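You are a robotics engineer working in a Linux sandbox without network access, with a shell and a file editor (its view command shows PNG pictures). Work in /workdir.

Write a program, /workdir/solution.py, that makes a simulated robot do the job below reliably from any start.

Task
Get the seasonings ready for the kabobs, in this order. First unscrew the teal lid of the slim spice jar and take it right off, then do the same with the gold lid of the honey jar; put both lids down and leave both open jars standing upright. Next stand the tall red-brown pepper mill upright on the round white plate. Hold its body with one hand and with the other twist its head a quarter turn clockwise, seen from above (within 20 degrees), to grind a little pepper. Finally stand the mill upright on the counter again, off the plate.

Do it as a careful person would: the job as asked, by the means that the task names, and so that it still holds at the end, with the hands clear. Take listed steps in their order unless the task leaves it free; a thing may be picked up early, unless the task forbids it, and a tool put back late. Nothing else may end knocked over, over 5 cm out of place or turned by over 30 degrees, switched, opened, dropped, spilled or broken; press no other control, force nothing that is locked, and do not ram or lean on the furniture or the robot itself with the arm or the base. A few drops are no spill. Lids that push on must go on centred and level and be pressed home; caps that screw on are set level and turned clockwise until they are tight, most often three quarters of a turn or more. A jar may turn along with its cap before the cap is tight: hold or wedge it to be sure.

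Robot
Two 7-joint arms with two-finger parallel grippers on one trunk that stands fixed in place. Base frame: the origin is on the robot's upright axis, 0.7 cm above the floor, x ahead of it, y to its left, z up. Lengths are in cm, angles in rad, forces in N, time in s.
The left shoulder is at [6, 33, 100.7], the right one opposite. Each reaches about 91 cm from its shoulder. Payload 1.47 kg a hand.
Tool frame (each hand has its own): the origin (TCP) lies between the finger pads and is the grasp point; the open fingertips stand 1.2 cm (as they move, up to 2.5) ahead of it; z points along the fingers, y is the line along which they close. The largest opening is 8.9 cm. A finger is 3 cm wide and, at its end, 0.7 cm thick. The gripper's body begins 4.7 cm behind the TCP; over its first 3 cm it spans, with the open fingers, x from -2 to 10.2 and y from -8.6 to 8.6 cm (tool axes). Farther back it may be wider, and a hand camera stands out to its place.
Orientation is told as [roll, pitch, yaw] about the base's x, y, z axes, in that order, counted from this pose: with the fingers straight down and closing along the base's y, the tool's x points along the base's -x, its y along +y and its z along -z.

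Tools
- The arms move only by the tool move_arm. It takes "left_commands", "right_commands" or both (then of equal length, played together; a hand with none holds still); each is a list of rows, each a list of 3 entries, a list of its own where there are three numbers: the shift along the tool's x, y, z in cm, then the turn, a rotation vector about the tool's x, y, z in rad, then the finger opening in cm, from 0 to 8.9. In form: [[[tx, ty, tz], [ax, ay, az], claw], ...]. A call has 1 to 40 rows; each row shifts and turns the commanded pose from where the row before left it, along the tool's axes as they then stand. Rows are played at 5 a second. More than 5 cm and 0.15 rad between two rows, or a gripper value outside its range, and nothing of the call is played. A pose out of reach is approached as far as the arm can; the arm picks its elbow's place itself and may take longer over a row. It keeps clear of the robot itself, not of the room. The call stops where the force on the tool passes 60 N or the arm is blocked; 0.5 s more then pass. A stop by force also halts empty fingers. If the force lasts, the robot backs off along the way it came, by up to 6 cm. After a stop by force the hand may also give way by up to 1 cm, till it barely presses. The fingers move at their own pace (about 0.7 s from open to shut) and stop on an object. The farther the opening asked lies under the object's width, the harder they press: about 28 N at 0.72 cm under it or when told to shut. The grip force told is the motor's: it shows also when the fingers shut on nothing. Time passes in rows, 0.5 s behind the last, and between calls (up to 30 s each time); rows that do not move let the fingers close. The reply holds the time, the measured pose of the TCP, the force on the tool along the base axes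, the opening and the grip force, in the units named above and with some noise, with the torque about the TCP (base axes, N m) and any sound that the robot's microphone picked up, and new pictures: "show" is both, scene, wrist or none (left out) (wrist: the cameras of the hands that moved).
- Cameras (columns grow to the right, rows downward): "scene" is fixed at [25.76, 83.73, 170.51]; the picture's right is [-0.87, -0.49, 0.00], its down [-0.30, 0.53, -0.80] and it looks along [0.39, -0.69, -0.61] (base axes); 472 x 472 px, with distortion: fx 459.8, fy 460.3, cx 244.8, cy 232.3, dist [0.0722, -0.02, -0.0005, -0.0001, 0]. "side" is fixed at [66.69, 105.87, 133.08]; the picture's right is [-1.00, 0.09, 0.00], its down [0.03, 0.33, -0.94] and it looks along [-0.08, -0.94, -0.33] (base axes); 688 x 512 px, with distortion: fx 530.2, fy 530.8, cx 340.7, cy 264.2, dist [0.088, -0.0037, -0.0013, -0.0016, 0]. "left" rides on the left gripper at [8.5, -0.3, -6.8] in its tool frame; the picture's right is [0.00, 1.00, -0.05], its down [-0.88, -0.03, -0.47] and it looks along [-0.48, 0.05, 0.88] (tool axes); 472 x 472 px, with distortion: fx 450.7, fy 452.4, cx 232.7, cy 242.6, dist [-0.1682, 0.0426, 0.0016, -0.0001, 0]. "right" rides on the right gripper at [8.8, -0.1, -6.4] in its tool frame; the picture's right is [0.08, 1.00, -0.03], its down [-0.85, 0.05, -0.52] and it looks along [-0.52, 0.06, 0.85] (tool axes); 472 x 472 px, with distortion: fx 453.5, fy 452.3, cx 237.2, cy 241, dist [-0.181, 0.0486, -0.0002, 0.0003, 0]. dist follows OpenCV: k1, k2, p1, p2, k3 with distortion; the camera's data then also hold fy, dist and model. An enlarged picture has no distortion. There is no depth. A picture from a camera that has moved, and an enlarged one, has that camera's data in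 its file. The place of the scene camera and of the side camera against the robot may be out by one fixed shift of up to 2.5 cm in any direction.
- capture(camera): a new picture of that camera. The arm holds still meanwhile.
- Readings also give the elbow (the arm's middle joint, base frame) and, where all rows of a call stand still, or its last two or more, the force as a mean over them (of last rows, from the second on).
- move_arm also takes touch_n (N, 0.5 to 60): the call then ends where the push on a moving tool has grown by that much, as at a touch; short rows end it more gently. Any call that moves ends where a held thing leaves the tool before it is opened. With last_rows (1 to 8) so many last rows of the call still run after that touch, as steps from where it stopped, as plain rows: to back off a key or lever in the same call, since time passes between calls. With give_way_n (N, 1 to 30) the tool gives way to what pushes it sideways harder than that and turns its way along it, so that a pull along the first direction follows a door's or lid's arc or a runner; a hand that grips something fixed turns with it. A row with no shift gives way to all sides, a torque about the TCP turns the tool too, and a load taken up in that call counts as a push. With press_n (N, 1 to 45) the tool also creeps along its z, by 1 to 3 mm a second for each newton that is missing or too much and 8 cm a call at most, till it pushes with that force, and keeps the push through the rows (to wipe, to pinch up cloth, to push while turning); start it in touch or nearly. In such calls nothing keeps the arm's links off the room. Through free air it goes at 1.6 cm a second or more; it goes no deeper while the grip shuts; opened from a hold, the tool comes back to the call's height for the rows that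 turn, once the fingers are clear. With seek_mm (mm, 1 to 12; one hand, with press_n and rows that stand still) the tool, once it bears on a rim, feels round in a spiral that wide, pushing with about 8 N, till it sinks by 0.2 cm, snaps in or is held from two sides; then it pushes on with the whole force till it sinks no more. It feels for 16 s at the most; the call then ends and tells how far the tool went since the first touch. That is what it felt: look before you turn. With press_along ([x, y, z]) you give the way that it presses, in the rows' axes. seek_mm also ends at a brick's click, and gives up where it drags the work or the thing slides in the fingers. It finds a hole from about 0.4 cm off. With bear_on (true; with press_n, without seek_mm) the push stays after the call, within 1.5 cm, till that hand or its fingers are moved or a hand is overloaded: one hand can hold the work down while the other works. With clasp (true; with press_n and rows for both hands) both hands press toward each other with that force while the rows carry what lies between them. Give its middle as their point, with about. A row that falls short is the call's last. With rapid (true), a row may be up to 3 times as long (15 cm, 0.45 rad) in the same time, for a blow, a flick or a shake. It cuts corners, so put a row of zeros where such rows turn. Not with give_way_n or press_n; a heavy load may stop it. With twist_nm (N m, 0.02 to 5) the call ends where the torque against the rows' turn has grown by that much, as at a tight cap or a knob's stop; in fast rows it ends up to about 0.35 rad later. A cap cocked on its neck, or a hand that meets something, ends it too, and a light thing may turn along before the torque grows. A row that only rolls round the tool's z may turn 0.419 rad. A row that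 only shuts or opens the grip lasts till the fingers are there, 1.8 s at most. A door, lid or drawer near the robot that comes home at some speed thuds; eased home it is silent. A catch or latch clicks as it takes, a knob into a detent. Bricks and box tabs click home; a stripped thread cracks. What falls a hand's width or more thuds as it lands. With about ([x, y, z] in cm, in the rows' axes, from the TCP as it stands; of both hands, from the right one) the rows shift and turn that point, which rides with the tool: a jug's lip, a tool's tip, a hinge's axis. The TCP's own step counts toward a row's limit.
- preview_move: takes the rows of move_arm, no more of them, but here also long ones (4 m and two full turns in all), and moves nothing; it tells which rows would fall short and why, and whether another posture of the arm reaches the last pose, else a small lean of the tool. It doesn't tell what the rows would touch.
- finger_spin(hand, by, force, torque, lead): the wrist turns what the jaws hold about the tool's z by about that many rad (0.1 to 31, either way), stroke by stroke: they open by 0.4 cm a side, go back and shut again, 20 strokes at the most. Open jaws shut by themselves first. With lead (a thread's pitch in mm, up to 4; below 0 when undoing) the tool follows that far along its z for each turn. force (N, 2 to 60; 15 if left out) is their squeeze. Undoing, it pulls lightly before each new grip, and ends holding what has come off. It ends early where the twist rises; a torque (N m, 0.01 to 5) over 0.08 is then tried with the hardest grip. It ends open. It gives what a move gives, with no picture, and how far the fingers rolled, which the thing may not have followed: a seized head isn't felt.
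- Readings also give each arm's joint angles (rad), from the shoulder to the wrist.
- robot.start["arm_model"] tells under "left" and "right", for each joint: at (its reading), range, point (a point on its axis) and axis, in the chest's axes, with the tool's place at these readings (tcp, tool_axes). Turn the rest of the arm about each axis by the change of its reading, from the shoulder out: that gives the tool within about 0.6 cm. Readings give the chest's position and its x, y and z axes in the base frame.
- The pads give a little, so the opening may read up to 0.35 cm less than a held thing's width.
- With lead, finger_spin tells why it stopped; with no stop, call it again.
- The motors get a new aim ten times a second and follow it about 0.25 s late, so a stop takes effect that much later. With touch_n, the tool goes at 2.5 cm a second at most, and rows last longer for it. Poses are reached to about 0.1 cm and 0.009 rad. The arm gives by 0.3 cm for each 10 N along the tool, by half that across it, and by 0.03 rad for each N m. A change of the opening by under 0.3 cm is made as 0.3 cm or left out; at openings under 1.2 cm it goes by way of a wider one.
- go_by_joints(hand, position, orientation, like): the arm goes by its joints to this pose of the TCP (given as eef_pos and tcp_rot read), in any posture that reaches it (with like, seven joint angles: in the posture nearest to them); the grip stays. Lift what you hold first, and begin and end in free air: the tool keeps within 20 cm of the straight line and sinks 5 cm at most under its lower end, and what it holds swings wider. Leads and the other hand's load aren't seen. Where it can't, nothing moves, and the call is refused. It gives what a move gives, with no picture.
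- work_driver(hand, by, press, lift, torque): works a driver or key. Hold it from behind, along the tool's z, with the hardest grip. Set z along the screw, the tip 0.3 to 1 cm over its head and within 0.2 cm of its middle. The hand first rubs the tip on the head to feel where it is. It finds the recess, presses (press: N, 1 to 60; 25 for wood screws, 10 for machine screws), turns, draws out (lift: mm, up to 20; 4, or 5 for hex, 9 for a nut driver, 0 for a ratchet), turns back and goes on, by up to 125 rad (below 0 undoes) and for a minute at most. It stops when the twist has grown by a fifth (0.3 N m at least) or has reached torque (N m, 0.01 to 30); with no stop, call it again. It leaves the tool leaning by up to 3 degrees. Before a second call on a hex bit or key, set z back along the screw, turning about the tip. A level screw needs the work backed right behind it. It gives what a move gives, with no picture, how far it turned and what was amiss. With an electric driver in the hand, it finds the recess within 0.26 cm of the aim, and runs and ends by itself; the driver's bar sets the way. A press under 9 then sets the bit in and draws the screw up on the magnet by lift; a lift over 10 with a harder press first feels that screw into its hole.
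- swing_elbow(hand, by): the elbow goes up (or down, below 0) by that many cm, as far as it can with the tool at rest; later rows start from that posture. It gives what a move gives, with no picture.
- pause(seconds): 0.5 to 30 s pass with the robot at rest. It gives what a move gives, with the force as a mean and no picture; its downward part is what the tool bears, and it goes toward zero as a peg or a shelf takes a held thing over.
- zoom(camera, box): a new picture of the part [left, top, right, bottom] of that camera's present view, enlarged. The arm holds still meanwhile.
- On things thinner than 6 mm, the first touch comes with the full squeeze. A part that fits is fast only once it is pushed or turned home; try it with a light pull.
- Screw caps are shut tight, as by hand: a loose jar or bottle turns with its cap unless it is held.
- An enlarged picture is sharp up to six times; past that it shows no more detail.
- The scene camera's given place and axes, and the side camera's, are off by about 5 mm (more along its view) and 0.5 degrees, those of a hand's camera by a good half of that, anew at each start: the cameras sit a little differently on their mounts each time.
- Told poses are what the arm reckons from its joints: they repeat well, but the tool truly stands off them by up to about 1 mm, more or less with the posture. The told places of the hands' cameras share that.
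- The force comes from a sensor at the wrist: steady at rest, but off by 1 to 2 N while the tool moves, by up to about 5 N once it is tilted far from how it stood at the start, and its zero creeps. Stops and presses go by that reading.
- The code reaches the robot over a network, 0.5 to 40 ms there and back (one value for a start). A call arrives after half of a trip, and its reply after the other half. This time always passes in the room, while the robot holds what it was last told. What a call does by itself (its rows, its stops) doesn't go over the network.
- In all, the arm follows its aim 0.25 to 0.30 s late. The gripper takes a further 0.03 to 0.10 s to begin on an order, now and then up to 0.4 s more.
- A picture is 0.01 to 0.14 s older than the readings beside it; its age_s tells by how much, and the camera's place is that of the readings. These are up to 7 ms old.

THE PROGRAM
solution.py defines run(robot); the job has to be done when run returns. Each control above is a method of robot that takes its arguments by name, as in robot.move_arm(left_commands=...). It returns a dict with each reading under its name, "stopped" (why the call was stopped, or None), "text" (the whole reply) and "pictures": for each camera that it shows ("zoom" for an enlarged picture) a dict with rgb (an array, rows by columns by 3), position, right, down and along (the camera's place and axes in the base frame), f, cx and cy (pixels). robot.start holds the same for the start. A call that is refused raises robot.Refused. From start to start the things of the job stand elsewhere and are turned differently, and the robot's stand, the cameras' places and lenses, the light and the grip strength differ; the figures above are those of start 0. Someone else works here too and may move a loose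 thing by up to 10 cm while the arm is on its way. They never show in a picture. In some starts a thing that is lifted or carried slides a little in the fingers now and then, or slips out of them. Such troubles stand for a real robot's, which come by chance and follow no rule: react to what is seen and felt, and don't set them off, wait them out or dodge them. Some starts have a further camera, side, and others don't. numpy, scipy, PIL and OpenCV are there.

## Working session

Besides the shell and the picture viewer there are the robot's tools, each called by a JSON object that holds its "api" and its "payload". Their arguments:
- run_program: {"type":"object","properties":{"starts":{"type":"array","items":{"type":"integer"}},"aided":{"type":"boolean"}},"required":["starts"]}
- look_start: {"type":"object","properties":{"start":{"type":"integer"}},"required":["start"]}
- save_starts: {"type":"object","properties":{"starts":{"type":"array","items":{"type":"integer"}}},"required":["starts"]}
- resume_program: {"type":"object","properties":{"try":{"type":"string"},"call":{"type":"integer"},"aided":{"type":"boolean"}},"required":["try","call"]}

Start 0 reads:
time: 0.0
left_eef_pos: [30.17, 10.78, 128.9]
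left_tcp_rot: [-0.002, 0.0, 0.0]
left_wrist_force: [0.0, 0.0, 0.0]
left_torque: [0.0, 0.0, 0.0]
left_finger_gap: 8.87
left_grip_force: 0.0
left_joint angles: [0.654, -0.218, 0.065, 1.292, 0.017, 2.066, -2.416]
left_elbow: [4.8, 33.49, 130.4]
right_eef_pos: [34.39, -18.75, 122.97]
right_tcp_rot: [0.002, 0.0, 0.002]
right_wrist_force: [0.0, 0.0, 0.0]
right_torque: [0.0, 0.0, 0.0]
right_finger_gap: 8.87
right_grip_force: 0.1
right_joint angles: [1.251, -0.468, -0.487, 1.637, -0.225, 1.915, -2.41]
right_elbow: [5.51, -42.42, 128.91]
chest position: [-0.02, 0.02, 100.7]
chest axes: [[1.0, 0.0, 0.0], [0.0, 1.0, 0.0], [0.0, 0.0, 1.0]]
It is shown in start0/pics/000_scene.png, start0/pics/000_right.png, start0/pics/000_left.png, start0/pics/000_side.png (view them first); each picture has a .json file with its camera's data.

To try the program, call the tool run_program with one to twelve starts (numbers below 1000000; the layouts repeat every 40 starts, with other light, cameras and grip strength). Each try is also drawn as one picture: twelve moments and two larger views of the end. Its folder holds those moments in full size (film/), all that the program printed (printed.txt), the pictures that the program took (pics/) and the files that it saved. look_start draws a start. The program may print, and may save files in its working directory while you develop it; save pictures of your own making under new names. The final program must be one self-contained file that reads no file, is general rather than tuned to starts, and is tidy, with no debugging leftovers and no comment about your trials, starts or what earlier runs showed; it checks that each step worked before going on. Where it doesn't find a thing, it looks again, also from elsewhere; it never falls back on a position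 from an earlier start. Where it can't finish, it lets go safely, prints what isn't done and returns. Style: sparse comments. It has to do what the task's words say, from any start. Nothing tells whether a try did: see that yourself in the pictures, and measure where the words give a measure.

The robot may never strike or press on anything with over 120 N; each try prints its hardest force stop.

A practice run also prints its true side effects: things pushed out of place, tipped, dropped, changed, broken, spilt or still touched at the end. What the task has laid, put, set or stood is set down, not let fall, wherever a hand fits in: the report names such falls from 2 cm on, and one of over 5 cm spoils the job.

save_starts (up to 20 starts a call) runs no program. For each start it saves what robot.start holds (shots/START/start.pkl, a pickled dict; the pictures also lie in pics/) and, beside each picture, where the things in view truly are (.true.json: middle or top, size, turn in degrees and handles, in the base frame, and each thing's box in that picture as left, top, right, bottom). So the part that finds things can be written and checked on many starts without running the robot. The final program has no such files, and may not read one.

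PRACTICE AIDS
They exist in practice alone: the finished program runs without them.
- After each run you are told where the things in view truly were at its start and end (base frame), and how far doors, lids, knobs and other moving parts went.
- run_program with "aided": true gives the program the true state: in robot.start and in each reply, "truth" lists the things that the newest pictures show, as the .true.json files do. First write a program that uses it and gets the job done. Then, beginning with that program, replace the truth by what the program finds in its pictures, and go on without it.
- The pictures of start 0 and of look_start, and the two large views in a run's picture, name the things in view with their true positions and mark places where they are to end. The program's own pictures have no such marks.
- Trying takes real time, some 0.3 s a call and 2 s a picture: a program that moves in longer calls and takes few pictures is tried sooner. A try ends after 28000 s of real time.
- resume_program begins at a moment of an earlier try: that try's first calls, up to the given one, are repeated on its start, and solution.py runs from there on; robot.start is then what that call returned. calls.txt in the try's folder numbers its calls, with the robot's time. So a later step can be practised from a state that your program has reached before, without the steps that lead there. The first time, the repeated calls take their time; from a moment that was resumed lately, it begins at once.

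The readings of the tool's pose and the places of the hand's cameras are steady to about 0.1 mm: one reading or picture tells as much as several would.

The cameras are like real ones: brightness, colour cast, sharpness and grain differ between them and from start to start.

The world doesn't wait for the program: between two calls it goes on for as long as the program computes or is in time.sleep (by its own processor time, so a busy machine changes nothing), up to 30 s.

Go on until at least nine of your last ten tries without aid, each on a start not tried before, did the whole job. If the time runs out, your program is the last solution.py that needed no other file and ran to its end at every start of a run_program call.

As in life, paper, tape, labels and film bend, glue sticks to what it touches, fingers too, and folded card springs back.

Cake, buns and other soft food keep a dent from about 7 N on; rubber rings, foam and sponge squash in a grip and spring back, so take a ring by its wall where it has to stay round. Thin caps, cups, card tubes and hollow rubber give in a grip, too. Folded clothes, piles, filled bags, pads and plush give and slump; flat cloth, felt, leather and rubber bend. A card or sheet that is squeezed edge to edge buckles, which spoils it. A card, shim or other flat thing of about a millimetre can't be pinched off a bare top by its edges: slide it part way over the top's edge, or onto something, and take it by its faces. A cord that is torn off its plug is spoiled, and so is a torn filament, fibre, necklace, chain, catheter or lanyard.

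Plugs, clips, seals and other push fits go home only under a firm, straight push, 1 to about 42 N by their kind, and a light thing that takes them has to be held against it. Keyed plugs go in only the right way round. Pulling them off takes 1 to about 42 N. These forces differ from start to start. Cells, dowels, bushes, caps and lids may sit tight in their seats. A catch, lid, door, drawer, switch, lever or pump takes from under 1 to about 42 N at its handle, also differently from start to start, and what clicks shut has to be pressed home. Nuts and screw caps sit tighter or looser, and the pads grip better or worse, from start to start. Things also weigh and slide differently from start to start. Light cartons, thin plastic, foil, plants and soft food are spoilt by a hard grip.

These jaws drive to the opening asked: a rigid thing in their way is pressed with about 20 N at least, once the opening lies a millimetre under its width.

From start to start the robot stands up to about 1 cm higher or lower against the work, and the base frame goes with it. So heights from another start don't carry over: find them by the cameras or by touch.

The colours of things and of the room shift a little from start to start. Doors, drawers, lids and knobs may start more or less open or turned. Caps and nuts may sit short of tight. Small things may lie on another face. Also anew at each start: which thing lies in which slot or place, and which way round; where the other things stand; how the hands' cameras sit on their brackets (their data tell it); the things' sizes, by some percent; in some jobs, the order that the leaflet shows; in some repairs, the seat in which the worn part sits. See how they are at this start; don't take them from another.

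```bash
cd /workdir; ls -laR . | head -50; cat start0/pics/*.json; nproc; free -g; python3 -c "import cv2, scipy, numpy; print(cv2.__version__, scipy.__version__, numpy.__version__)"
```

```text
.:
total 16
drwxr-xr-x  4 agent agent 4096 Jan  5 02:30 .
drwxr-xr-x 22 root  root  4096 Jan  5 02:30 ..
drwxr-xr-x  2 agent agent 4096 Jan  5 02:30 pics
drwxr-xr-x  3 agent agent 4096 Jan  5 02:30 start0

./pics:
total 8
drwxr-xr-x 2 agent agent 4096 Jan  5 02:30 .
drwxr-xr-x 4 agent agent 4096 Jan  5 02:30 ..

./start0:
total 12
drwxr-xr-x 3 agent agent 4096 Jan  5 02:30 .
drwxr-xr-x 4 agent agent 4096 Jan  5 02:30 ..
drwxr-xr-x 2 agent agent 4096 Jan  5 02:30 pics

./start0/pics:
total 1480
drwxr-xr-x 2 agent agent   4096 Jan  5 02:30 .
drwxr-xr-x 3 agent agent   4096 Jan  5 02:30 ..
-rw-r--r-- 1 agent agent    275 Jan  1  1970 000_left.json
-rw-r--r-- 1 agent agent 293165 Jan  1  1970 000_left.png
-rw-r--r-- 1 agent agent    271 Jan  1  1970 000_right.json
-rw-r--r-- 1 agent agent 337003 Jan  1  1970 000_right.png
-rw-r--r-- 1 agent agent    271 Jan  1  1970 000_scene.json
-rw-r--r-- 1 agent agent 318719 Jan  1  1970 000_scene.png
-rw-r--r-- 1 agent agent    275 Jan  1  1970 000_side.json
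-rw-r--r-- 1 agent agent 536156 Jan  1  1970 000_side.png
{"position": [21.68, 10.57, 135.61], "right": [0.0033, 0.9986, 0.0525], "down": [0.8789, -0.0279, 0.4761], "along": [0.4769, 0.0445, -0.8779], "f": 450.7, "cx": 232.7, "cy": 242.6, "fy": 452.4, "dist": [-0.1682, 0.0426, 0.0016, -0.0001, 0], "model": "radial", "age_s": 0.025}{"position": [25.5, -18.84, 129.3], "right": [-0.0763, 0.9967, 0.027], "down": [0.8493, 0.0508, 0.5254], "along": [0.5223, 0.063, -0.8504], "f": 453.5, "cx": 237.2, "cy": 241.0, "fy": 452.3, "dist": [-0.181, 0.0486, -0.0002, 0.0003, 0], "model": "radial", "age_s": 0.038}{"position": [25.76, 83.73, 170.51], "right": [-0.87, -0.493, 0.0], "down": [-0.2988, 0.5272, -0.7955], "along": [0.3922, -0.6921, -0.606], "f": 459.8, "cx": 244.8, "cy": 232.3, "fy": 460.3, "dist": [0.0722, -0.02, -0.0005, -0.0001, 0], "model": "radial", "age_s": 0.036}{"position": [66.69, 105.87, 133.08], "right": [-0.996, 0.0899, 0.0], "down": [0.0298, 0.3301, -0.9435], "along": [-0.0848, -0.9396, -0.3315], "f": 530.2, "cx": 340.7, "cy": 264.2, "fy": 530.8, "dist": [0.088, -0.0037, -0.0013, -0.0016, 0], "model": "radial", "age_s": 0.026}2
               total        used        free      shared  buff/cache   available
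Mem:               3           0           3           0           0           3
Swap:              0           0           0
4.12.0 1.16.1 2.3.5
```

View /workdir/start0/pics/000_scene.png

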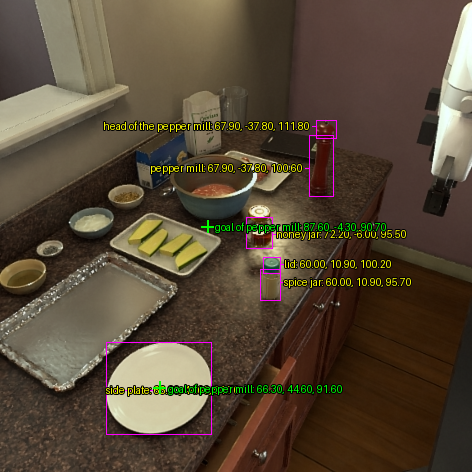

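View /workdir/start0/pics/000_right.png

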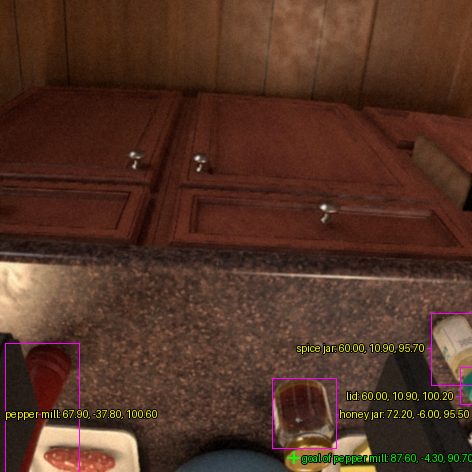

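View /workdir/start0/pics/000_left.png

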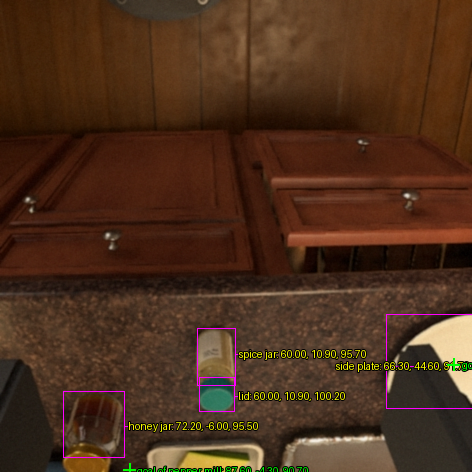

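View /workdir/start0/pics/000_side.png

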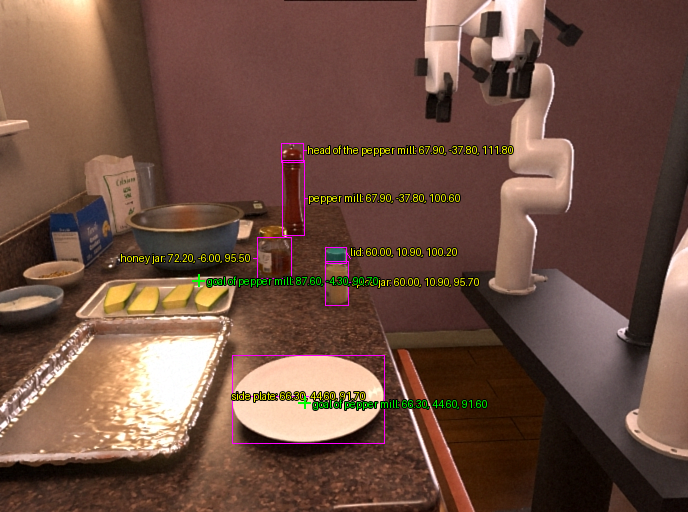

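{"api": "save_starts", "payload": {"starts": [0,1,2,3,4,5,6,7,8,9,10,11,12,13,14,15,16,17,18,19]}}

```text
shots/0: start.pkl, pics/000_scene.true.json, pics/000_right.true.json, pics/000_left.true.json, pics/000_side.true.json
shots/1: start.pkl, pics/000_scene.true.json, pics/000_right.true.json, pics/000_left.true.json, pics/000_side.true.json
shots/2: start.pkl, pics/000_scene.true.json, pics/000_right.true.json, pics/000_left.true.json, pics/000_side.true.json
shots/3: start.pkl, pics/000_scene.true.json, pics/000_right.true.json, pics/000_left.true.json, pics/000_side.true.json
shots/4: start.pkl, pics/000_scene.true.json, pics/000_right.true.json, pics/000_left.true.json, pics/000_side.true.json
shots/5: start.pkl, pics/000_scene.true.json, pics/000_right.true.json, pics/000_left.true.json, pics/000_side.true.json
shots/6: start.pkl, pics/000_scene.true.json, pics/000_right.true.json, pics/000_left.true.json, pics/000_side.true.json
shots/7: start.pkl, pics/000_scene.true.json, pics/000_right.true.json, pics/000_left.true.json, pics/000_side.true.json
shots/8: start.pkl, pics/000_scene.true.json, pics/000_right.true.json, pics/000_left.true.json, pics/000_side.true.json
shots/9: start.pkl, pics/000_scene.true.json, pics/000_right.true.json, pics/000_left.true.json, pics/000_side.true.json
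shots/10: start.pkl, pics/000_scene.true.json, pics/000_right.true.json, pics/000_left.true.json, pics/000_side.true.json
shots/11: start.pkl, pics/000_scene.true.json, pics/000_right.true.json, pics/000_left.true.json, pics/000_side.true.json
shots/12: start.pkl, pics/000_scene.true.json, pics/000_right.true.json, pics/000_left.true.json, pics/000_side.true.json
shots/13: start.pkl, pics/000_scene.true.json, pics/000_right.true.json, pics/000_left.true.json, pics/000_side.true.json
shots/14: start.pkl, pics/000_scene.true.json, pics/000_right.true.json, pics/000_left.true.json, pics/000_side.true.json
shots/15: start.pkl, pics/000_scene.true.json, pics/000_right.true.json, pics/000_left.true.json, pics/000_side.true.json
shots/16: start.pkl, pics/000_scene.true.json, pics/000_right.true.json, pics/000_left.true.json, pics/000_side.true.json
shots/17: start.pkl, pics/000_scene.true.json, pics/000_right.true.json, pics/000_left.true.json, pics/000_side.true.json
shots/18: start.pkl, pics/000_scene.true.json, pics/000_right.true.json, pics/000_left.true.json, pics/000_side.true.json
shots/19: start.pkl, pics/000_scene.true.json, pics/000_right.true.json, pics/000_left.true.json, pics/000_side.true.json
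```

```bash
cd /workdir; ls -R . | head -60
```

```text
.:
pics
shots
start0

./pics:

./shots:
0
1
10
11
12
13
14
15
16
17
18
19
2
3
4
5
6
7
8
9

./shots/0:
pics
start.pkl

./shots/0/pics:
000_left.json
000_left.png
000_left.true.json
000_right.json
000_right.png
000_right.true.json
000_scene.json
000_scene.png
000_scene.true.json
000_side.json
000_side.png
000_side.true.json

./shots/1:
pics
start.pkl

./shots/1/pics:
000_left.json
000_left.png
000_left.true.json
000_right.json
000_right.png
000_right.true.json
000_scene.json
000_scene.png
```

{"api": "save_starts", "payload": {"starts": [20,21,22,23,24,25,26,27,28,29,30,31,32,33,34,35,36,37,38,39]}}

```text
shots/20: start.pkl, pics/000_scene.true.json, pics/000_right.true.json, pics/000_left.true.json, pics/000_side.true.json
shots/21: start.pkl, pics/000_scene.true.json, pics/000_right.true.json, pics/000_left.true.json, pics/000_side.true.json
shots/22: start.pkl, pics/000_scene.true.json, pics/000_right.true.json, pics/000_left.true.json, pics/000_side.true.json
shots/23: start.pkl, pics/000_scene.true.json, pics/000_right.true.json, pics/000_left.true.json, pics/000_side.true.json
shots/24: start.pkl, pics/000_scene.true.json, pics/000_right.true.json, pics/000_left.true.json, pics/000_side.true.json
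shots/25: start.pkl, pics/000_scene.true.json, pics/000_right.true.json, pics/000_left.true.json, pics/000_side.true.json
shots/26: start.pkl, pics/000_scene.true.json, pics/000_right.true.json, pics/000_left.true.json, pics/000_side.true.json
shots/27: start.pkl, pics/000_scene.true.json, pics/000_right.true.json, pics/000_left.true.json, pics/000_side.true.json
shots/28: start.pkl, pics/000_scene.true.json, pics/000_right.true.json, pics/000_left.true.json, pics/000_side.true.json
shots/29: start.pkl, pics/000_scene.true.json, pics/000_right.true.json, pics/000_left.true.json, pics/000_side.true.json
shots/30: start.pkl, pics/000_scene.true.json, pics/000_right.true.json, pics/000_left.true.json, pics/000_side.true.json
shots/31: start.pkl, pics/000_scene.true.json, pics/000_right.true.json, pics/000_left.true.json, pics/000_side.true.json
shots/32: start.pkl, pics/000_scene.true.json, pics/000_right.true.json, pics/000_left.true.json, pics/000_side.true.json
shots/33: start.pkl, pics/000_scene.true.json, pics/000_right.true.json, pics/000_left.true.json, pics/000_side.true.json
shots/34: start.pkl, pics/000_scene.true.json, pics/000_right.true.json, pics/000_left.true.json, pics/000_side.true.json
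shots/35: start.pkl, pics/000_scene.true.json, pics/000_right.true.json, pics/000_left.true.json, pics/000_side.true.json
shots/36: start.pkl, pics/000_scene.true.json, pics/000_right.true.json, pics/000_left.true.json, pics/000_side.true.json
shots/37: start.pkl, pics/000_scene.true.json, pics/000_right.true.json, pics/000_left.true.json, pics/000_side.true.json
shots/38: start.pkl, pics/000_scene.true.json, pics/000_right.true.json, pics/000_left.true.json, pics/000_side.true.json
shots/39: start.pkl, pics/000_scene.true.json, pics/000_right.true.json, pics/000_left.true.json, pics/000_side.true.json
```

```bash
cd /workdir; cat shots/0/pics/000_scene.true.json; echo; cat shots/0/pics/000_side.true.json; echo; python3 -c "
import pickle,pprint
s=pickle.load(open('shots/0/start.pkl','rb'))
for k,v in s.items():
    if k=='pictures':
        for c,p in v.items(): print(c,{a:(b if a!='rgb' else b.shape) for a,b in p.items()})
    else: print(k,':',v)
"
```

```text
{"time_s": 0.0, "things": [{"name": "spice jar", "centre": [60.0, 10.9, 95.7], "size": [4.3, 4.3, 10.0], "yaw": 20.0, "tilt": 0, "foot_top_z": [90.7, 100.7], "box": [260, 269, 280, 300]}, {"name": "honey jar", "centre": [72.2, -6.0, 95.5], "size": [7.0, 7.0, 9.6], "yaw": 77.0, "tilt": 0, "foot_top_z": [90.7, 100.3], "box": [246, 217, 272, 248]}, {"name": "pepper mill", "centre": [67.9, -37.8, 100.6], "size": [5.8, 5.8, 19.7], "yaw": 44.0, "tilt": 0, "foot_top_z": [90.7, 110.4], "box": [309, 135, 333, 196]}, {"name": "side plate", "centre": [66.3, 44.6, 91.7], "size": [19.6, 19.3, 1.9], "yaw": -26.0, "tilt": 0, "foot_top_z": [90.7, 92.6], "box": [106, 342, 211, 434]}, {"name": "head of the pepper mill", "centre": [67.9, -37.8, 111.8], "moves": "turns", "axis": [0.0, 0.0, -1.0], "pivot": [67.9, -37.8, 110.7], "now":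 -0.0, "shut_open": [0.0, 360.0], "box": [316, 120, 336, 138]}, {"name": "long counter", "top": [87.6, -4.3, 90.7], "size": [70.3, 133.5], "yaw": 0.0}, {"name": "lid", "centre": [60.0, 10.9, 100.2], "size": [3.9, 3.9, 1.8], "yaw": 20.0, "tilt": 0, "foot_top_z": [99.3, 101.1], "box": [263, 257, 280, 273]}]}
{"time_s": 0.0, "things": [{"name": "spice jar", "centre": [60.0, 10.9, 95.7], "size": [4.3, 4.3, 10.0], "yaw": 20.0, "tilt": 0, "foot_top_z": [90.7, 100.7], "box": [325, 261, 348, 305]}, {"name": "honey jar", "centre": [72.2, -6.0, 95.5], "size": [7.0, 7.0, 9.6], "yaw": 77.0, "tilt": 0, "foot_top_z": [90.7, 100.3], "box": [257, 237, 291, 278]}, {"name": "pepper mill", "centre": [67.9, -37.8, 100.6], "size": [5.8, 5.8, 19.7], "yaw": 44.0, "tilt": 0, "foot_top_z": [90.7, 110.4], "box": [282, 160, 304, 235]}, {"name": "side plate", "centre": [66.3, 44.6, 91.7], "size": [19.6, 19.3, 1.9], "yaw": -26.0, "tilt": 0, "foot_top_z": [90.7, 92.6], "box": [232, 355, 384, 443]}, {"name": "head of the pepper mill", "centre": [67.9, -37.8, 111.8], "moves": "turns", "axis": [0.0, 0.0, -1.0], "pivot": [67.9, -37.8, 110.7], "now": -0.0, "shut_open": [0.0, 360.0], "box": [281, 143, 303, 162]}, {"name": "long counter", "top": [87.6, -4.3, 90.7], "size": [70.3, 133.5], "yaw": 0.0}, {"name": "lid", "centre": [60.0, 10.9, 100.2], "size": [3.9, 3.9, 1.8], "yaw": 20.0, "tilt": 0, "foot_top_z": [99.3, 101.1], "box": [325, 247, 346, 263]}]}
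stopped : None
text : time: 0.0
left_eef_pos: [30.17, 10.78, 128.9]
left_tcp_rot: [-0.002, 0.0, 0.0]
left_wrist_force: [0.0, 0.0, 0.0]
left_torque: [0.0, 0.0, 0.0]
left_finger_gap: 8.87
left_grip_force: 0.0
left_joint angles: [0.654, -0.218, 0.065, 1.292, 0.017, 2.066, -2.416]
left_elbow: [4.8, 33.49, 130.4]
right_eef_pos: [34.39, -18.75, 122.97]
right_tcp_rot: [0.002, 0.0, 0.002]
right_wrist_force: [0.0, 0.0, 0.0]
right_torque: [0.0, 0.0, 0.0]
right_finger_gap: 8.87
right_grip_force: 0.1
right_joint angles: [1.251, -0.468, -0.487, 1.637, -0.225, 1.915, -2.41]
right_elbow: [5.51, -42.42, 128.91]
chest position: [-0.02, 0.02, 100.7]
chest axes: [[1.0, 0.0, 0.0], [0.0, 1.0, 0.0], [0.0, 0.0, 1.0]]
time : 0.0
left_eef_pos : [30.17, 10.78, 128.9]
left_tcp_rot : [-0.002, 0.0, 0.0]
left_wrist_force : [0.0, 0.0, 0.0]
left_torque : [0.0, 0.0, 0.0]
left_finger_gap : 8.87
left_grip_force : 0.0
left_joint angles : [0.654, -0.218, 0.065, 1.292, 0.017, 2.066, -2.416]
left_elbow : [4.8, 33.49, 130.4]
right_eef_pos : [34.39, -18.75, 122.97]
right_tcp_rot : [0.002, 0.0, 0.002]
right_wrist_force : [0.0, 0.0, 0.0]
right_torque : [0.0, 0.0, 0.0]
right_finger_gap : 8.87
right_grip_force : 0.1
right_joint angles : [1.251, -0.468, -0.487, 1.637, -0.225, 1.915, -2.41]
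right_elbow : [5.51, -42.42, 128.91]
chest position : [-0.02, 0.02, 100.7]
chest axes : [[1.0, 0.0, 0.0], [0.0, 1.0, 0.0], [0.0, 0.0, 1.0]]
scene {'position': array([ 25.76,  83.73, 170.51]), 'right': array([-0.87 , -0.493,  0.   ]), 'down': array([-0.2988,  0.5272, -0.7955]), 'along': array([ 0.3922, -0.6921, -0.606 ]), 'f': 459.8, 'cx': 244.8, 'cy': 232.3, 'fy': 460.3, 'dist': array([ 0.0722, -0.02  , -0.0005, -0.0001,  0.    ]), 'model': 'radial', 'age_s': 0.036, 'rgb': (472, 472, 3)}
right {'position': array([ 25.5 , -18.84, 129.3 ]), 'right': array([-0.0763,  0.9967,  0.027 ]), 'down': array([0.8493, 0.0508, 0.5254]), 'along': array([ 0.5223,  0.063 , -0.8504]), 'f': 453.5, 'cx': 237.2, 'cy': 241.0, 'fy': 452.3, 'dist': array([-0.181 ,  0.0486, -0.0002,  0.0003,  0.    ]), 'model': 'radial', 'age_s': 0.038, 'rgb': (472, 472, 3)}
left {'position': array([ 21.68,  10.57, 135.61]), 'right': array([0.0033, 0.9986, 0.0525]), 'down': array([ 0.8789, -0.0279,  0.4761]), 'along': array([ 0.4769,  0.0445, -0.8779]), 'f': 450.7, 'cx': 232.7, 'cy': 242.6, 'fy': 452.4, 'dist': array([-1.682e-01,  4.260e-02,  1.600e-03, -1.000e-04,  0.000e+00]), 'model': 'radial', 'age_s': 0.025, 'rgb': (472, 472, 3)}
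side {'position': array([ 66.69, 105.87, 133.08]), 'right': array([-0.996 ,  0.0899,  0.    ]), 'down': array([ 0.0298,  0.3301, -0.9435]), 'along': array([-0.0848, -0.9396, -0.3315]), 'f': 530.2, 'cx': 340.7, 'cy': 264.2, 'fy': 530.8, 'dist': array([ 0.088 , -0.0037, -0.0013, -0.0016,  0.    ]), 'model': 'radial', 'age_s': 0.026, 'rgb': (512, 688, 3)}
arm_model : {'left': {'at': [0.65397, -0.21834, 0.06528, 1.29172, 0.01728, 2.06682, -2.41484], 'range': [[-3.05433, 3.05433], [-2.02458, 2.05949], [-3.05433, 3.05433], [-0.05236, 3.15905], [-3.05433, 3.05433], [-1.65806, 3.10669], [-3.05433, 3.05433]], 'point': [[6.0, 33.0, 0.0], [6.0, 33.0, 0.0], [0.96, 36.86, 28.6], [4.81, 33.48, 29.74], [24.5, 15.86, 52.88], [24.5, 15.86, 52.88], [30.18, 10.8, 43.18]], 'axis': [[0.0, 0.0, -1.0], [0.6084, 0.7937, 0.0], [0.1719, -0.1318, -0.9763], [0.6576, 0.7533, 0.0141], [-0.6578, 0.5832, -0.4767], [0.6638, 0.7479, -0.0011], [0.0001, 0.0014, 1.0]], 'slides': [False, False, False, False, False, False, False], 'tcp': [30.18, 10.78, 28.2], 'tool_axes': [[-1.0, -0.0008, 0.0001], [-0.0008, 1.0, -0.0014], [-0.0001, -0.0014, -1.0]]}, 'right': {'at': [1.25158, -0.4681, -0.48677, 1.63747, -0.22567, 1.91532, -2.40995], 'range': [[-3.05433, 3.05433], [-2.02458, 2.05949], [-3.05433, 3.05433], [-0.05236, 3.15905], [-3.05433, 3.05433], [-1.65806, 3.10669], [-3.05433, 3.05433]], 'point': [[6.0, -33.0, 0.0], [6.0, -33.0, 0.0], [1.85, -45.55, 26.15], [5.48, -42.39, 28.24], [28.71, -23.84, 46.94], [28.71, -23.84, 46.94], [34.36, -18.75, 37.25]], 'axis': [[0.0, 0.0, 1.0], [-0.9495, 0.3139, 0.0], [-0.1416, -0.4284, 0.8924], [-0.7081, 0.6738, 0.2111], [0.6996, 0.6292, 0.3385], [-0.6688, 0.7434, 0.0005], [0.0003, 0.0009, -1.0]], 'slides': [False, False, False, False, False, False, False], 'tcp': [34.36, -18.74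, 22.27], 'tool_axes': [[-1.0, -0.001, -0.0003], [-0.001, 1.0, 0.0009], [0.0003, 0.0009, -1.0]]}}
```

```bash
cd /workdir; cat > tab.py <<'E'
import json,pickle,glob,numpy as np
for s in range(40):
    T={}
    for f in glob.glob(f'shots/{s}/pics/*.true.json'):
        for t in json.load(open(f))['things']:
            n=t['name']
            if n in T and 'centre' in t and T[n]['centre']!=t['centre']: n+='2'
            T[n]=t
    st=pickle.load(open(f'shots/{s}/start.pkl','rb'))
    def g(n):
        t=T.get(n)
        return '-' if not t else '%5.1f %5.1f d%.1f h%.1f y%4d'%(t['centre'][0],t['centre'][1],t['size'][0],t['size'][2],t['yaw'])
    print(s,'S',g('spice jar'),'H',g('honey jar'),'M',g('pepper mill'),'P',g('side plate'),T['long counter']['top'],T['long counter']['yaw'],[k for k in T if k not in('spice jar','honey jar','pepper mill','side plate','long counter','lid','head of the pepper mill')])
for s in range(40):
    st=pickle.load(open(f'shots/{s}/start.pkl','rb'))
    print(s,st['left_eef_pos'],st['right_eef_pos'],st['chest position'],st['pictures']['scene']['position'],st['pictures']['scene']['along'],st['pictures']['scene']['f'],st['pictures'].get('side',{}).get('position'))
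E
python3 tab.py
python3 -c "
from PIL import Image
for cam,n in (('scene',472),):
  for k in range(4):
    W=Image.new('RGB',(472*4,472*3))
    for i in range(12):
        if k*12+i<40: W.paste(Image.open(f'shots/{k*12+i}/pics/000_{cam}.png'),(i%4*472,i//4*472))
    W.save(f'pics/m_{cam}{k}.png')
"
```

```text
0 S  60.0  10.9 d4.3 h10.0 y  20 H  72.2  -6.0 d7.0 h9.6 y  77 M  67.9 -37.8 d5.8 h19.7 y  44 P  66.3  44.6 d19.6 h1.9 y -26 [87.6, -4.3, 90.7] 0.0 []
1 S  59.5  24.5 d4.3 h10.0 y -29 H  56.5   6.4 d7.0 h9.6 y -72 M  59.7 -21.6 d5.8 h19.7 y  94 P  57.7  42.1 d19.7 h1.9 y -82 [86.8, 8.3, 91.5] 6.0 ['lid2']
2 S  67.0   4.4 d4.3 h10.0 y -83 H  65.7 -13.1 d7.0 h9.6 y 131 M  63.8 -24.5 d5.8 h19.7 y 112 P  64.6  32.3 d18.8 h2.0 y  77 [85.1, -12.1, 91.3] -6.0 []
3 S  79.7  20.8 d4.3 h10.0 y -31 H  60.9  12.6 d7.0 h9.6 y 145 M  74.6 -29.2 d5.8 h19.7 y-104 P  64.8  49.4 d19.2 h1.9 y  76 [89.8, -5.0, 90.9] -4.0 []
4 S  68.7  13.4 d4.3 h10.0 y  21 H  68.2  -2.3 d7.0 h9.6 y-167 M  56.0 -27.6 d5.8 h19.7 y -55 P  67.2  44.9 d19.8 h1.9 y 118 [86.1, -8.4, 91.2] -2.0 ['lid2']
5 S  53.7  17.5 d4.3 h10.0 y-109 H  70.5   9.7 d7.0 h9.6 y   9 M  57.2   5.4 d5.8 h19.7 y  57 P  58.7  36.1 d20.0 h2.0 y -87 [84.9, 7.4, 91.3] 7.0 []
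6 S  54.5  25.6 d4.3 h10.0 y -70 H  66.9   3.3 d7.0 h9.6 y-126 M  57.9 -17.6 d5.8 h19.7 y -88 P  53.2  56.1 d20.0 h1.9 y -43 [85.0, 2.2, 90.9] 6.0 ['lid2']
7 S  65.1  16.8 d4.3 h10.0 y  -8 H  68.3   5.1 d7.0 h9.6 y 107 M  69.9  -7.1 d5.8 h19.7 y  14 P  60.8  42.9 d20.1 h1.9 y 140 [86.5, 4.5, 90.9] 3.0 ['lid2']
8 S  71.8   9.7 d4.3 h10.0 y-170 H  68.0  -7.5 d7.0 h9.6 y 169 M  59.3 -15.4 d5.8 h19.7 y-137 P  64.2  41.8 d19.3 h2.0 y -81 [87.9, -3.6, 92.2] -2.0 []
9 S  58.5 -46.8 d4.3 h10.0 y -29 H  42.0 -42.1 d7.0 h9.6 y -62 M  39.3 -57.6 d5.8 h19.7 y 125 P  69.6 -14.6 d18.9 h1.9 y  98 [63.1, -60.3, 90.5] -39.0 []
10 S  64.2  25.2 d4.3 h10.0 y -12 H  67.6  16.4 d7.0 h9.6 y -91 M  68.3 -16.2 d5.8 h19.7 y 142 P  57.4  53.0 d18.7 h2.0 y-117 [84.5, 5.7, 92.0] 5.0 []
11 S  69.3  -5.1 d4.3 h10.0 y  18 H  58.4 -10.0 d7.0 h9.6 y 142 M  56.7 -28.8 d5.8 h19.7 y 128 P  59.3  30.7 d19.8 h1.9 y-105 [85.9, -6.7, 91.5] -2.0 ['lid2']
12 S  59.6   5.2 d4.3 h10.0 y  32 H  65.7  -1.2 d7.0 h9.6 y 158 M  71.1 -25.8 d5.8 h19.7 y -94 P  70.3  26.9 d19.3 h1.9 y-109 [87.9, -15.3, 90.9] -6.0 ['lid2']
13 S  69.2  10.0 d4.3 h10.0 y  61 H  62.9 -16.9 d7.0 h9.6 y  59 M  74.2 -27.2 d5.8 h19.7 y 117 P  60.7  26.3 d19.5 h1.8 y-114 [89.3, -11.3, 91.0] 5.0 ['lid2']
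14 S  76.6  10.8 d4.3 h10.0 y -82 H  67.1   1.0 d7.0 h9.6 y  45 M  61.8 -39.3 d5.8 h19.7 y 133 P  58.9  47.6 d18.9 h1.9 y-158 [89.6, -4.5, 90.9] 3.0 []
15 S  68.3   9.7 d4.3 h10.0 y  72 H  60.4 -13.2 d7.0 h9.6 y-107 M  68.8 -35.2 d5.8 h19.7 y  18 P  63.0  40.9 d18.6 h1.9 y  12 [86.0, -11.6, 91.0] -3.0 []
16 S  68.7  10.6 d4.3 h10.0 y-173 H  71.4  -4.8 d7.0 h9.6 y 108 M  59.1 -12.2 d5.8 h19.7 y  55 P  64.3  58.4 d18.5 h2.0 y  -2 [87.0, 1.1, 90.5] 2.0 []
17 S  64.4   6.9 d4.3 h10.0 y-121 H  71.6  -1.8 d7.0 h9.6 y-104 M  60.4 -24.9 d5.8 h19.7 y-174 P  63.3  40.6 d18.7 h1.9 y-166 [89.1, 2.6, 91.3] 3.0 ['lid2']
18 S  59.1  28.6 d4.3 h10.0 y 172 H  71.0   4.2 d7.0 h9.6 y -28 M  68.8  -6.9 d5.8 h19.7 y-157 P  64.7  55.9 d19.5 h1.9 y  57 [87.4, 2.1, 90.6] 2.0 ['lid2']
19 S  60.6   9.5 d4.3 h10.0 y   3 H  69.5  -8.5 d7.0 h9.6 y-107 M  73.4 -19.9 d5.8 h19.7 y -14 P  61.3  24.0 d19.0 h1.9 y  89 [87.1, -0.2, 92.4] 1.0 []
20 S  58.7   7.1 d4.3 h10.0 y  93 H  67.6  -3.6 d7.0 h9.6 y-113 M  66.0 -35.0 d5.8 h19.7 y-122 P  68.7  42.4 d20.0 h1.9 y-105 [88.3, -1.9, 90.9] -2.0 ['lid2']
21 S  73.1  19.2 d4.3 h10.0 y 113 H  62.8   1.5 d7.0 h9.6 y -24 M  58.9 -26.1 d5.8 h19.7 y 177 P  57.5  53.1 d18.5 h1.9 y -85 [87.7, -0.7, 91.1] 3.0 []
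22 S  50.3 -44.7 d4.3 h10.0 y -17 H  40.3 -38.4 d7.0 h9.6 y  81 M  42.9 -55.9 d5.8 h19.7 y 118 P  70.8 -12.4 d19.9 h1.9 y -37 [61.4, -60.1, 92.3] -44.0 ['lid2', 'mixing bowl', 'raw kabob mix', 'zucchini strip']
23 S  74.6   8.3 d4.3 h10.0 y-170 H  64.4   3.7 d7.0 h9.6 y  88 M  65.6  -9.5 d5.8 h19.7 y 104 P  66.6  39.5 d19.9 h2.0 y  59 [88.2, 0.2, 91.5] 1.0 []
24 S  55.7  21.1 d4.3 h10.0 y-170 H  64.2  10.0 d7.0 h9.6 y -93 M  70.1 -24.2 d5.8 h19.7 y -33 P  57.0  41.9 d18.8 h1.9 y -98 [85.8, 5.2, 90.9] 6.0 []
25 S  72.0  36.9 d4.3 h10.0 y   9 H  74.3  25.7 d7.0 h9.6 y -30 M  57.5 -19.1 d5.8 h19.7 y 153 P  68.9  55.8 d19.7 h1.9 y  65 [89.6, 14.3, 91.5] -4.0 []
26 S  66.8  12.3 d4.3 h10.0 y  63 H  62.9 -10.2 d7.0 h9.6 y  12 M  67.3 -39.0 d5.8 h19.7 y  81 P  67.0  43.7 d19.6 h1.9 y  12 [87.1, -6.5, 91.8] -2.0 []
27 S  58.7   8.3 d4.3 h10.0 y 101 H  64.5  -6.7 d7.0 h9.6 y -98 M  56.7 -28.4 d5.8 h19.7 y 159 P  65.3  31.2 d19.7 h1.9 y-126 [86.5, -5.6, 91.3] 0.0 ['lid2']
28 S  67.0   7.6 d4.3 h10.0 y-144 H  57.9  -3.0 d7.0 h9.6 y -89 M  62.8 -22.1 d5.8 h19.7 y -16 P  65.8  30.3 d19.2 h2.0 y  15 [90.0, -8.1, 92.1] 6.0 ['lid2']
29 S  56.3  24.6 d4.3 h10.0 y  46 H  57.2   8.6 d7.0 h9.6 y -19 M  62.6 -22.5 d5.8 h19.7 y  12 P  63.2  44.0 d19.2 h1.9 y 163 [86.7, 5.2, 90.8] 5.0 ['lid2']
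30 S  70.1  10.4 d4.3 h10.0 y-116 H  67.6   0.8 d7.0 h9.6 y 120 M  70.1 -19.8 d5.8 h19.7 y 122 P  62.5  33.8 d19.2 h2.0 y -81 [84.8, -6.4, 91.7] -1.0 []
31 S  74.0  15.5 d4.3 h10.0 y -78 H  66.2  -5.8 d7.0 h9.6 y  30 M  68.4 -34.5 d5.8 h19.7 y -67 P  67.3  36.0 d18.7 h1.9 y-171 [88.2, -3.3, 92.0] -2.0 []
32 S  59.9   4.6 d4.3 h10.0 y -46 H  66.9 -11.4 d7.0 h9.6 y-105 M  64.0 -31.8 d5.8 h19.7 y -18 P  62.9  51.6 d19.0 h1.9 y 117 [88.0, -4.4, 91.5] -2.0 ['lid2']
33 S  58.2  24.9 d4.3 h10.0 y-160 H  65.4  -2.1 d7.0 h9.6 y 175 M  61.0 -19.1 d5.8 h19.7 y 160 P  56.5  45.1 d18.7 h1.9 y  66 [84.8, -2.4, 90.8] 3.0 ['lid2']
34 S  64.9  11.5 d4.3 h10.0 y  73 H  71.5  -3.6 d7.0 h9.6 y  35 M  56.2  -2.6 d5.8 h19.7 y  41 P  60.5  55.2 d18.8 h1.9 y -76 [86.4, 3.8, 90.9] 5.0 []
35 S  65.8  22.1 d4.3 h10.0 y   5 H  60.7   2.6 d7.0 h9.6 y-167 M  70.8  -8.9 d5.8 h19.7 y 115 P  64.2  43.1 d18.6 h1.9 y  76 [88.5, 0.4, 91.7] 0.0 ['lid2']
36 S  64.2  28.2 d4.3 h10.0 y-146 H  68.7  14.5 d7.0 h9.6 y-149 M  61.6 -31.5 d5.8 h19.7 y  23 P  59.8  43.9 d19.9 h2.0 y  28 [85.2, 6.0, 91.8] 5.0 []
37 S  59.1  29.0 d4.3 h10.0 y 136 H  53.9  16.0 d7.0 h9.6 y-144 M  63.4  -5.1 d5.8 h19.7 y -45 P  60.7  57.1 d19.0 h2.0 y  19 [86.2, 6.4, 90.7] 5.0 ['lid2']
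38 S  61.0 -35.5 d4.3 h10.0 y-153 H  47.7 -37.7 d7.0 h9.6 y  95 M  20.7 -70.4 d5.8 h19.7 y 116 P  66.4 -16.6 d18.8 h1.9 y-137 [62.0, -59.6, 92.1] -41.0 ['lid2', 'mixing bowl', 'raw kabob mix', 'zucchini strip']
39 S  75.5   2.5 d4.3 h10.0 y 122 H  66.7  -7.6 d7.0 h9.6 y -45 M  73.9 -35.5 d5.8 h19.7 y  52 P  62.7  40.6 d20.1 h1.9 y  63 [88.4, -3.0, 91.5] 3.0 []
0 [30.17, 10.78, 128.9] [34.39, -18.75, 122.97] [-0.02, 0.02, 100.7] [ 25.76  83.73 170.51] [ 0.3922 -0.6921 -0.606 ] 459.8 [ 66.69 105.87 133.08]
1 [33.12, 20.94, 125.74] [30.24, -10.73, 128.03] [-0.02, 0.01, 100.69] [ 98.72  92.62 201.21] [-0.3002 -0.6223 -0.723 ] 538.7 [ -40.16 -113.    153.48]
2 [38.24, 56.7, 123.49] [28.93, -13.71, 127.57] [0.0, -0.01, 100.69] [ 17.28 -90.07 174.48] [ 0.3892  0.7349 -0.5553] 656.3 [ 56.34 103.03 132.22]
3 [35.09, 17.47, 126.9] [37.66, -10.65, 123.14] [-0.0, 0.0, 100.69] [ 71.55 -98.38 176.88] [-0.0692  0.8086 -0.5843] 637.0 [  8.99 -58.95 138.53]
4 [37.63, 10.88, 123.42] [35.92, -15.72, 126.01] [-0.0, -0.01, 100.71] [ 72.76  79.11 183.62] [-0.0931 -0.6299 -0.7711] 373.0 [ 90.63 -76.32 129.26]
5 [26.82, 17.56, 131.62] [31.84, -3.36, 123.47] [0.0, 0.0, 100.7] [ 40.75 -41.41 157.77] [ 0.2535  0.7648 -0.5923] 478.5 [ 12.55  82.21 144.05]
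6 [28.07, 15.44, 132.18] [36.83, -13.29, 123.07] [0.01, -0.01, 100.71] [ 34.97  92.2  179.3 ] [ 0.1975 -0.6643 -0.7209] 400.4 [ -7.69 -88.39 133.55]
7 [35.61, 16.36, 126.12] [37.32, -11.81, 123.12] [0.0, 0.01, 100.7] [ 52.78  94.46 160.41] [ 0.0898 -0.8005 -0.5926] 446.8 [125.89  70.77 141.14]
8 [35.73, 15.98, 124.38] [29.33, -12.97, 129.2] [-0.01, 0.01, 100.71] [ 77.47  90.6  158.55] [-0.1574 -0.8027 -0.5753] 410.2 [ 79.77 -65.58 134.87]
9 [31.95, -2.73, 122.76] [18.27, -26.32, 132.81] [0.01, -0.01, 100.69] [ 77.09  44.85 209.78] [-0.2289 -0.5948 -0.7706] 634.7 [ -12.84 -128.71  138.66]
10 [26.23, 18.4, 133.02] [31.17, -7.54, 124.21] [0.01, -0.0, 100.7] [-15.87  80.24 206.52] [ 0.5588 -0.4455 -0.6994] 590.6 [ 16.18 -59.56 141.53]
11 [31.35, 6.62, 123.69] [34.16, -19.14, 123.68] [0.01, 0.01, 100.71] [ 88.5   59.47 176.12] [-0.2831 -0.6007 -0.7477] 380.1 [ 96.83 -72.36 129.04]
12 [31.23, 7.39, 127.86] [34.62, -18.25, 123.08] [-0.01, -0.02, 100.7] [108.85  59.75 161.46] [-0.4571 -0.6233 -0.6345] 421.7 [ 58.86  90.01 133.42]
13 [37.41, 11.47, 123.21] [35.48, -16.57, 123.26] [0.01, -0.02, 100.71] [128.91  17.58 166.25] [-0.7549 -0.1947 -0.6262] 446.9 [ 98.25 -67.04 147.84]
14 [29.04, 51.19, 127.75] [35.1, -17.35, 125.88] [-0.02, -0.0, 100.71] [ 15.26 -68.13 215.73] [ 0.3181  0.4761 -0.8199] 643.4 [  7.85  89.26 138.11]
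15 [38.71, 56.09, 123.22] [27.06, -17.15, 128.77] [-0.0, 0.0, 100.71] [ 71.87 103.44 201.11] [-0.1256 -0.6965 -0.7065] 516.1 [ 84.66  96.74 133.95]
16 [27.97, 15.63, 130.23] [36.11, -15.06, 124.87] [0.0, 0.01, 100.7] [144.66  80.8  189.42] [-0.6271 -0.4466 -0.6382] 630.3 [ 54.25 -60.03 150.07]
17 [37.6, 10.85, 123.56] [28.15, -15.31, 129.27] [0.01, 0.0, 100.7] [ 41.94  63.6  187.62] [ 0.1578 -0.5721 -0.8048] 404.4 [ 45.51  99.78 132.56]
18 [27.78, 15.99, 129.36] [37.7, -10.5, 122.8] [-0.01, -0.01, 100.71] [ 68.89  85.59 186.85] [-0.0855 -0.5632 -0.8219] 382.2 [ 41.8  -58.67 140.57]
19 [35.49, 16.46, 124.59] [29.78, -11.73, 130.38] [-0.01, -0.0, 100.69] [ 68.18  70.17 162.06] [-0.0996 -0.776  -0.6228] 441.2 [-13.23  93.27 136.53]
20 [38.1, 9.03, 123.09] [27.73, -16.03, 128.5] [0.01, -0.01, 100.7] [ 60.61 104.26 205.77] [ 2.000e-04 -6.935e-01 -7.205e-01] 524.0 [ 88.2   97.07 141.65]
21 [29.93, 11.42, 128.89] [36.97, -12.88, 123.33] [-0.01, -0.0, 100.7] [  22.97 -118.13  212.52] [ 0.2446  0.7292 -0.6391] 643.4 [ 65.67 -73.15 145.53]
22 [38.77, -5.63, 124.53] [36.22, -49.69, 124.55] [-0.01, 0.01, 100.68] [ 83.03  14.19 182.37] [-0.3642 -0.4758 -0.8006] 414.1 [125.27  12.59 135.8 ]
23 [34.7, 18.18, 123.75] [37.33, -11.78, 123.75] [0.0, -0.0, 100.72] [ 71.01  77.28 178.7 ] [-0.0945 -0.6311 -0.7699] 418.5 [124.56  74.07 137.22]
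24 [27.79, 15.99, 130.67] [31.08, -7.74, 125.9] [0.01, 0.02, 100.7] [ 19.64  67.87 176.01] [ 0.4253 -0.5878 -0.6882] 436.0 [104.72  86.56 134.51]
25 [22.67, 57.18, 128.42] [31.56, -5.26, 123.68] [0.0, 0.01, 100.7] [ 68.93 -95.49 180.22] [-0.1079  0.8212 -0.5603] 649.8 [ 81.03 110.43 152.04]
26 [29.71, 50.23, 124.04] [28.31, -15.04, 130.3] [0.01, -0.01, 100.69] [ 17.95  67.3  182.96] [ 0.4433 -0.5686 -0.6929] 435.6 [125.97  70.41 149.09]
27 [37.97, 9.7, 123.43] [27.44, -16.53, 132.09] [-0.02, -0.0, 100.68] [ 69.58  85.32 159.53] [-0.0997 -0.8114 -0.576 ] 410.0 [  0.87  75.52 136.44]
28 [31.04, 7.83, 128.04] [28.09, -15.41, 132.29] [-0.02, 0.01, 100.7] [ 18.56  67.69 165.46] [ 0.5414 -0.6087 -0.5799] 533.1 [ 12.25 -62.31 145.13]
29 [28.16, 15.26, 129.23] [36.09, -15.17, 123.06] [-0.0, 0.0, 100.7] [ 35.05 -66.85 210.54] [ 0.171   0.5625 -0.8089] 637.0 [ 45.03 -72.04 145.53]
30 [29.6, 12.32, 129.92] [30.21, -10.63, 128.36] [-0.01, -0.0, 100.69] [  6.89 107.93 232.66] [ 0.3353 -0.608  -0.7197] 637.0 [ 30.18  88.82 137.33]
31 [28.99, 51.28, 124.2] [33.33, -20.51, 128.26] [0.0, -0.01, 100.71] [  38.06 -106.69  180.04] [ 0.2023  0.8031 -0.5605] 624.4 [ 70.36  96.66 146.42]
32 [31.34, 6.54, 123.73] [34.26, -19.0, 127.39] [0.0, 0.0, 100.7] [  0.87   0.74 150.64] [ 0.8113  0.0542 -0.5821] 237.3 [ 32.67 -78.39 131.5 ]
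33 [34.36, 18.78, 122.95] [35.99, -15.36, 122.97] [-0.0, -0.0, 100.68] [ 77.49  89.55 164.53] [-0.1842 -0.7465 -0.6394] 385.9 [ 29.12 100.58 131.15]
34 [35.45, 16.65, 125.9] [30.95, -8.28, 126.01] [-0.01, 0.02, 100.69] [ 71.09  99.94 164.27] [-0.0905 -0.7617 -0.6416] 397.7 [105.02 -43.08 135.95]
35 [34.75, 18.09, 123.98] [29.73, -12.14, 128.74] [-0.01, -0.01, 100.71] [ 78.62  83.36 174.29] [-0.1556 -0.6774 -0.7189] 423.3 [ 54.9  -62.36 144.56]
36 [28.67, 14.21, 128.07] [29.23, -13.17, 129.54] [-0.0, -0.01, 100.7] [ 45.6   90.09 219.66] [ 0.0942 -0.582  -0.8077] 514.0 [  3.45  86.91 142.44]
37 [32.02, 22.53, 127.63] [31.72, -4.11, 126.52] [0.02, -0.01, 100.7] [ 20.04  78.86 180.51] [ 0.414  -0.5531 -0.723 ] 496.7 [107.58  95.91 146.86]
38 [32.04, -0.43, 126.33] [38.17, -45.87, 124.38] [-0.01, 0.01, 100.68] [ 56.32  15.34 190.19] [-0.161  -0.576  -0.8014] 430.6 [ 98.26  33.9  130.63]
39 [36.98, 12.84, 123.75] [26.6, -17.84, 132.26] [0.0, 0.01, 100.69] [ -16.83 -104.75  225.58] [ 0.4615  0.5869 -0.6652] 637.0 [ 46.23 -85.6  147.17]
```

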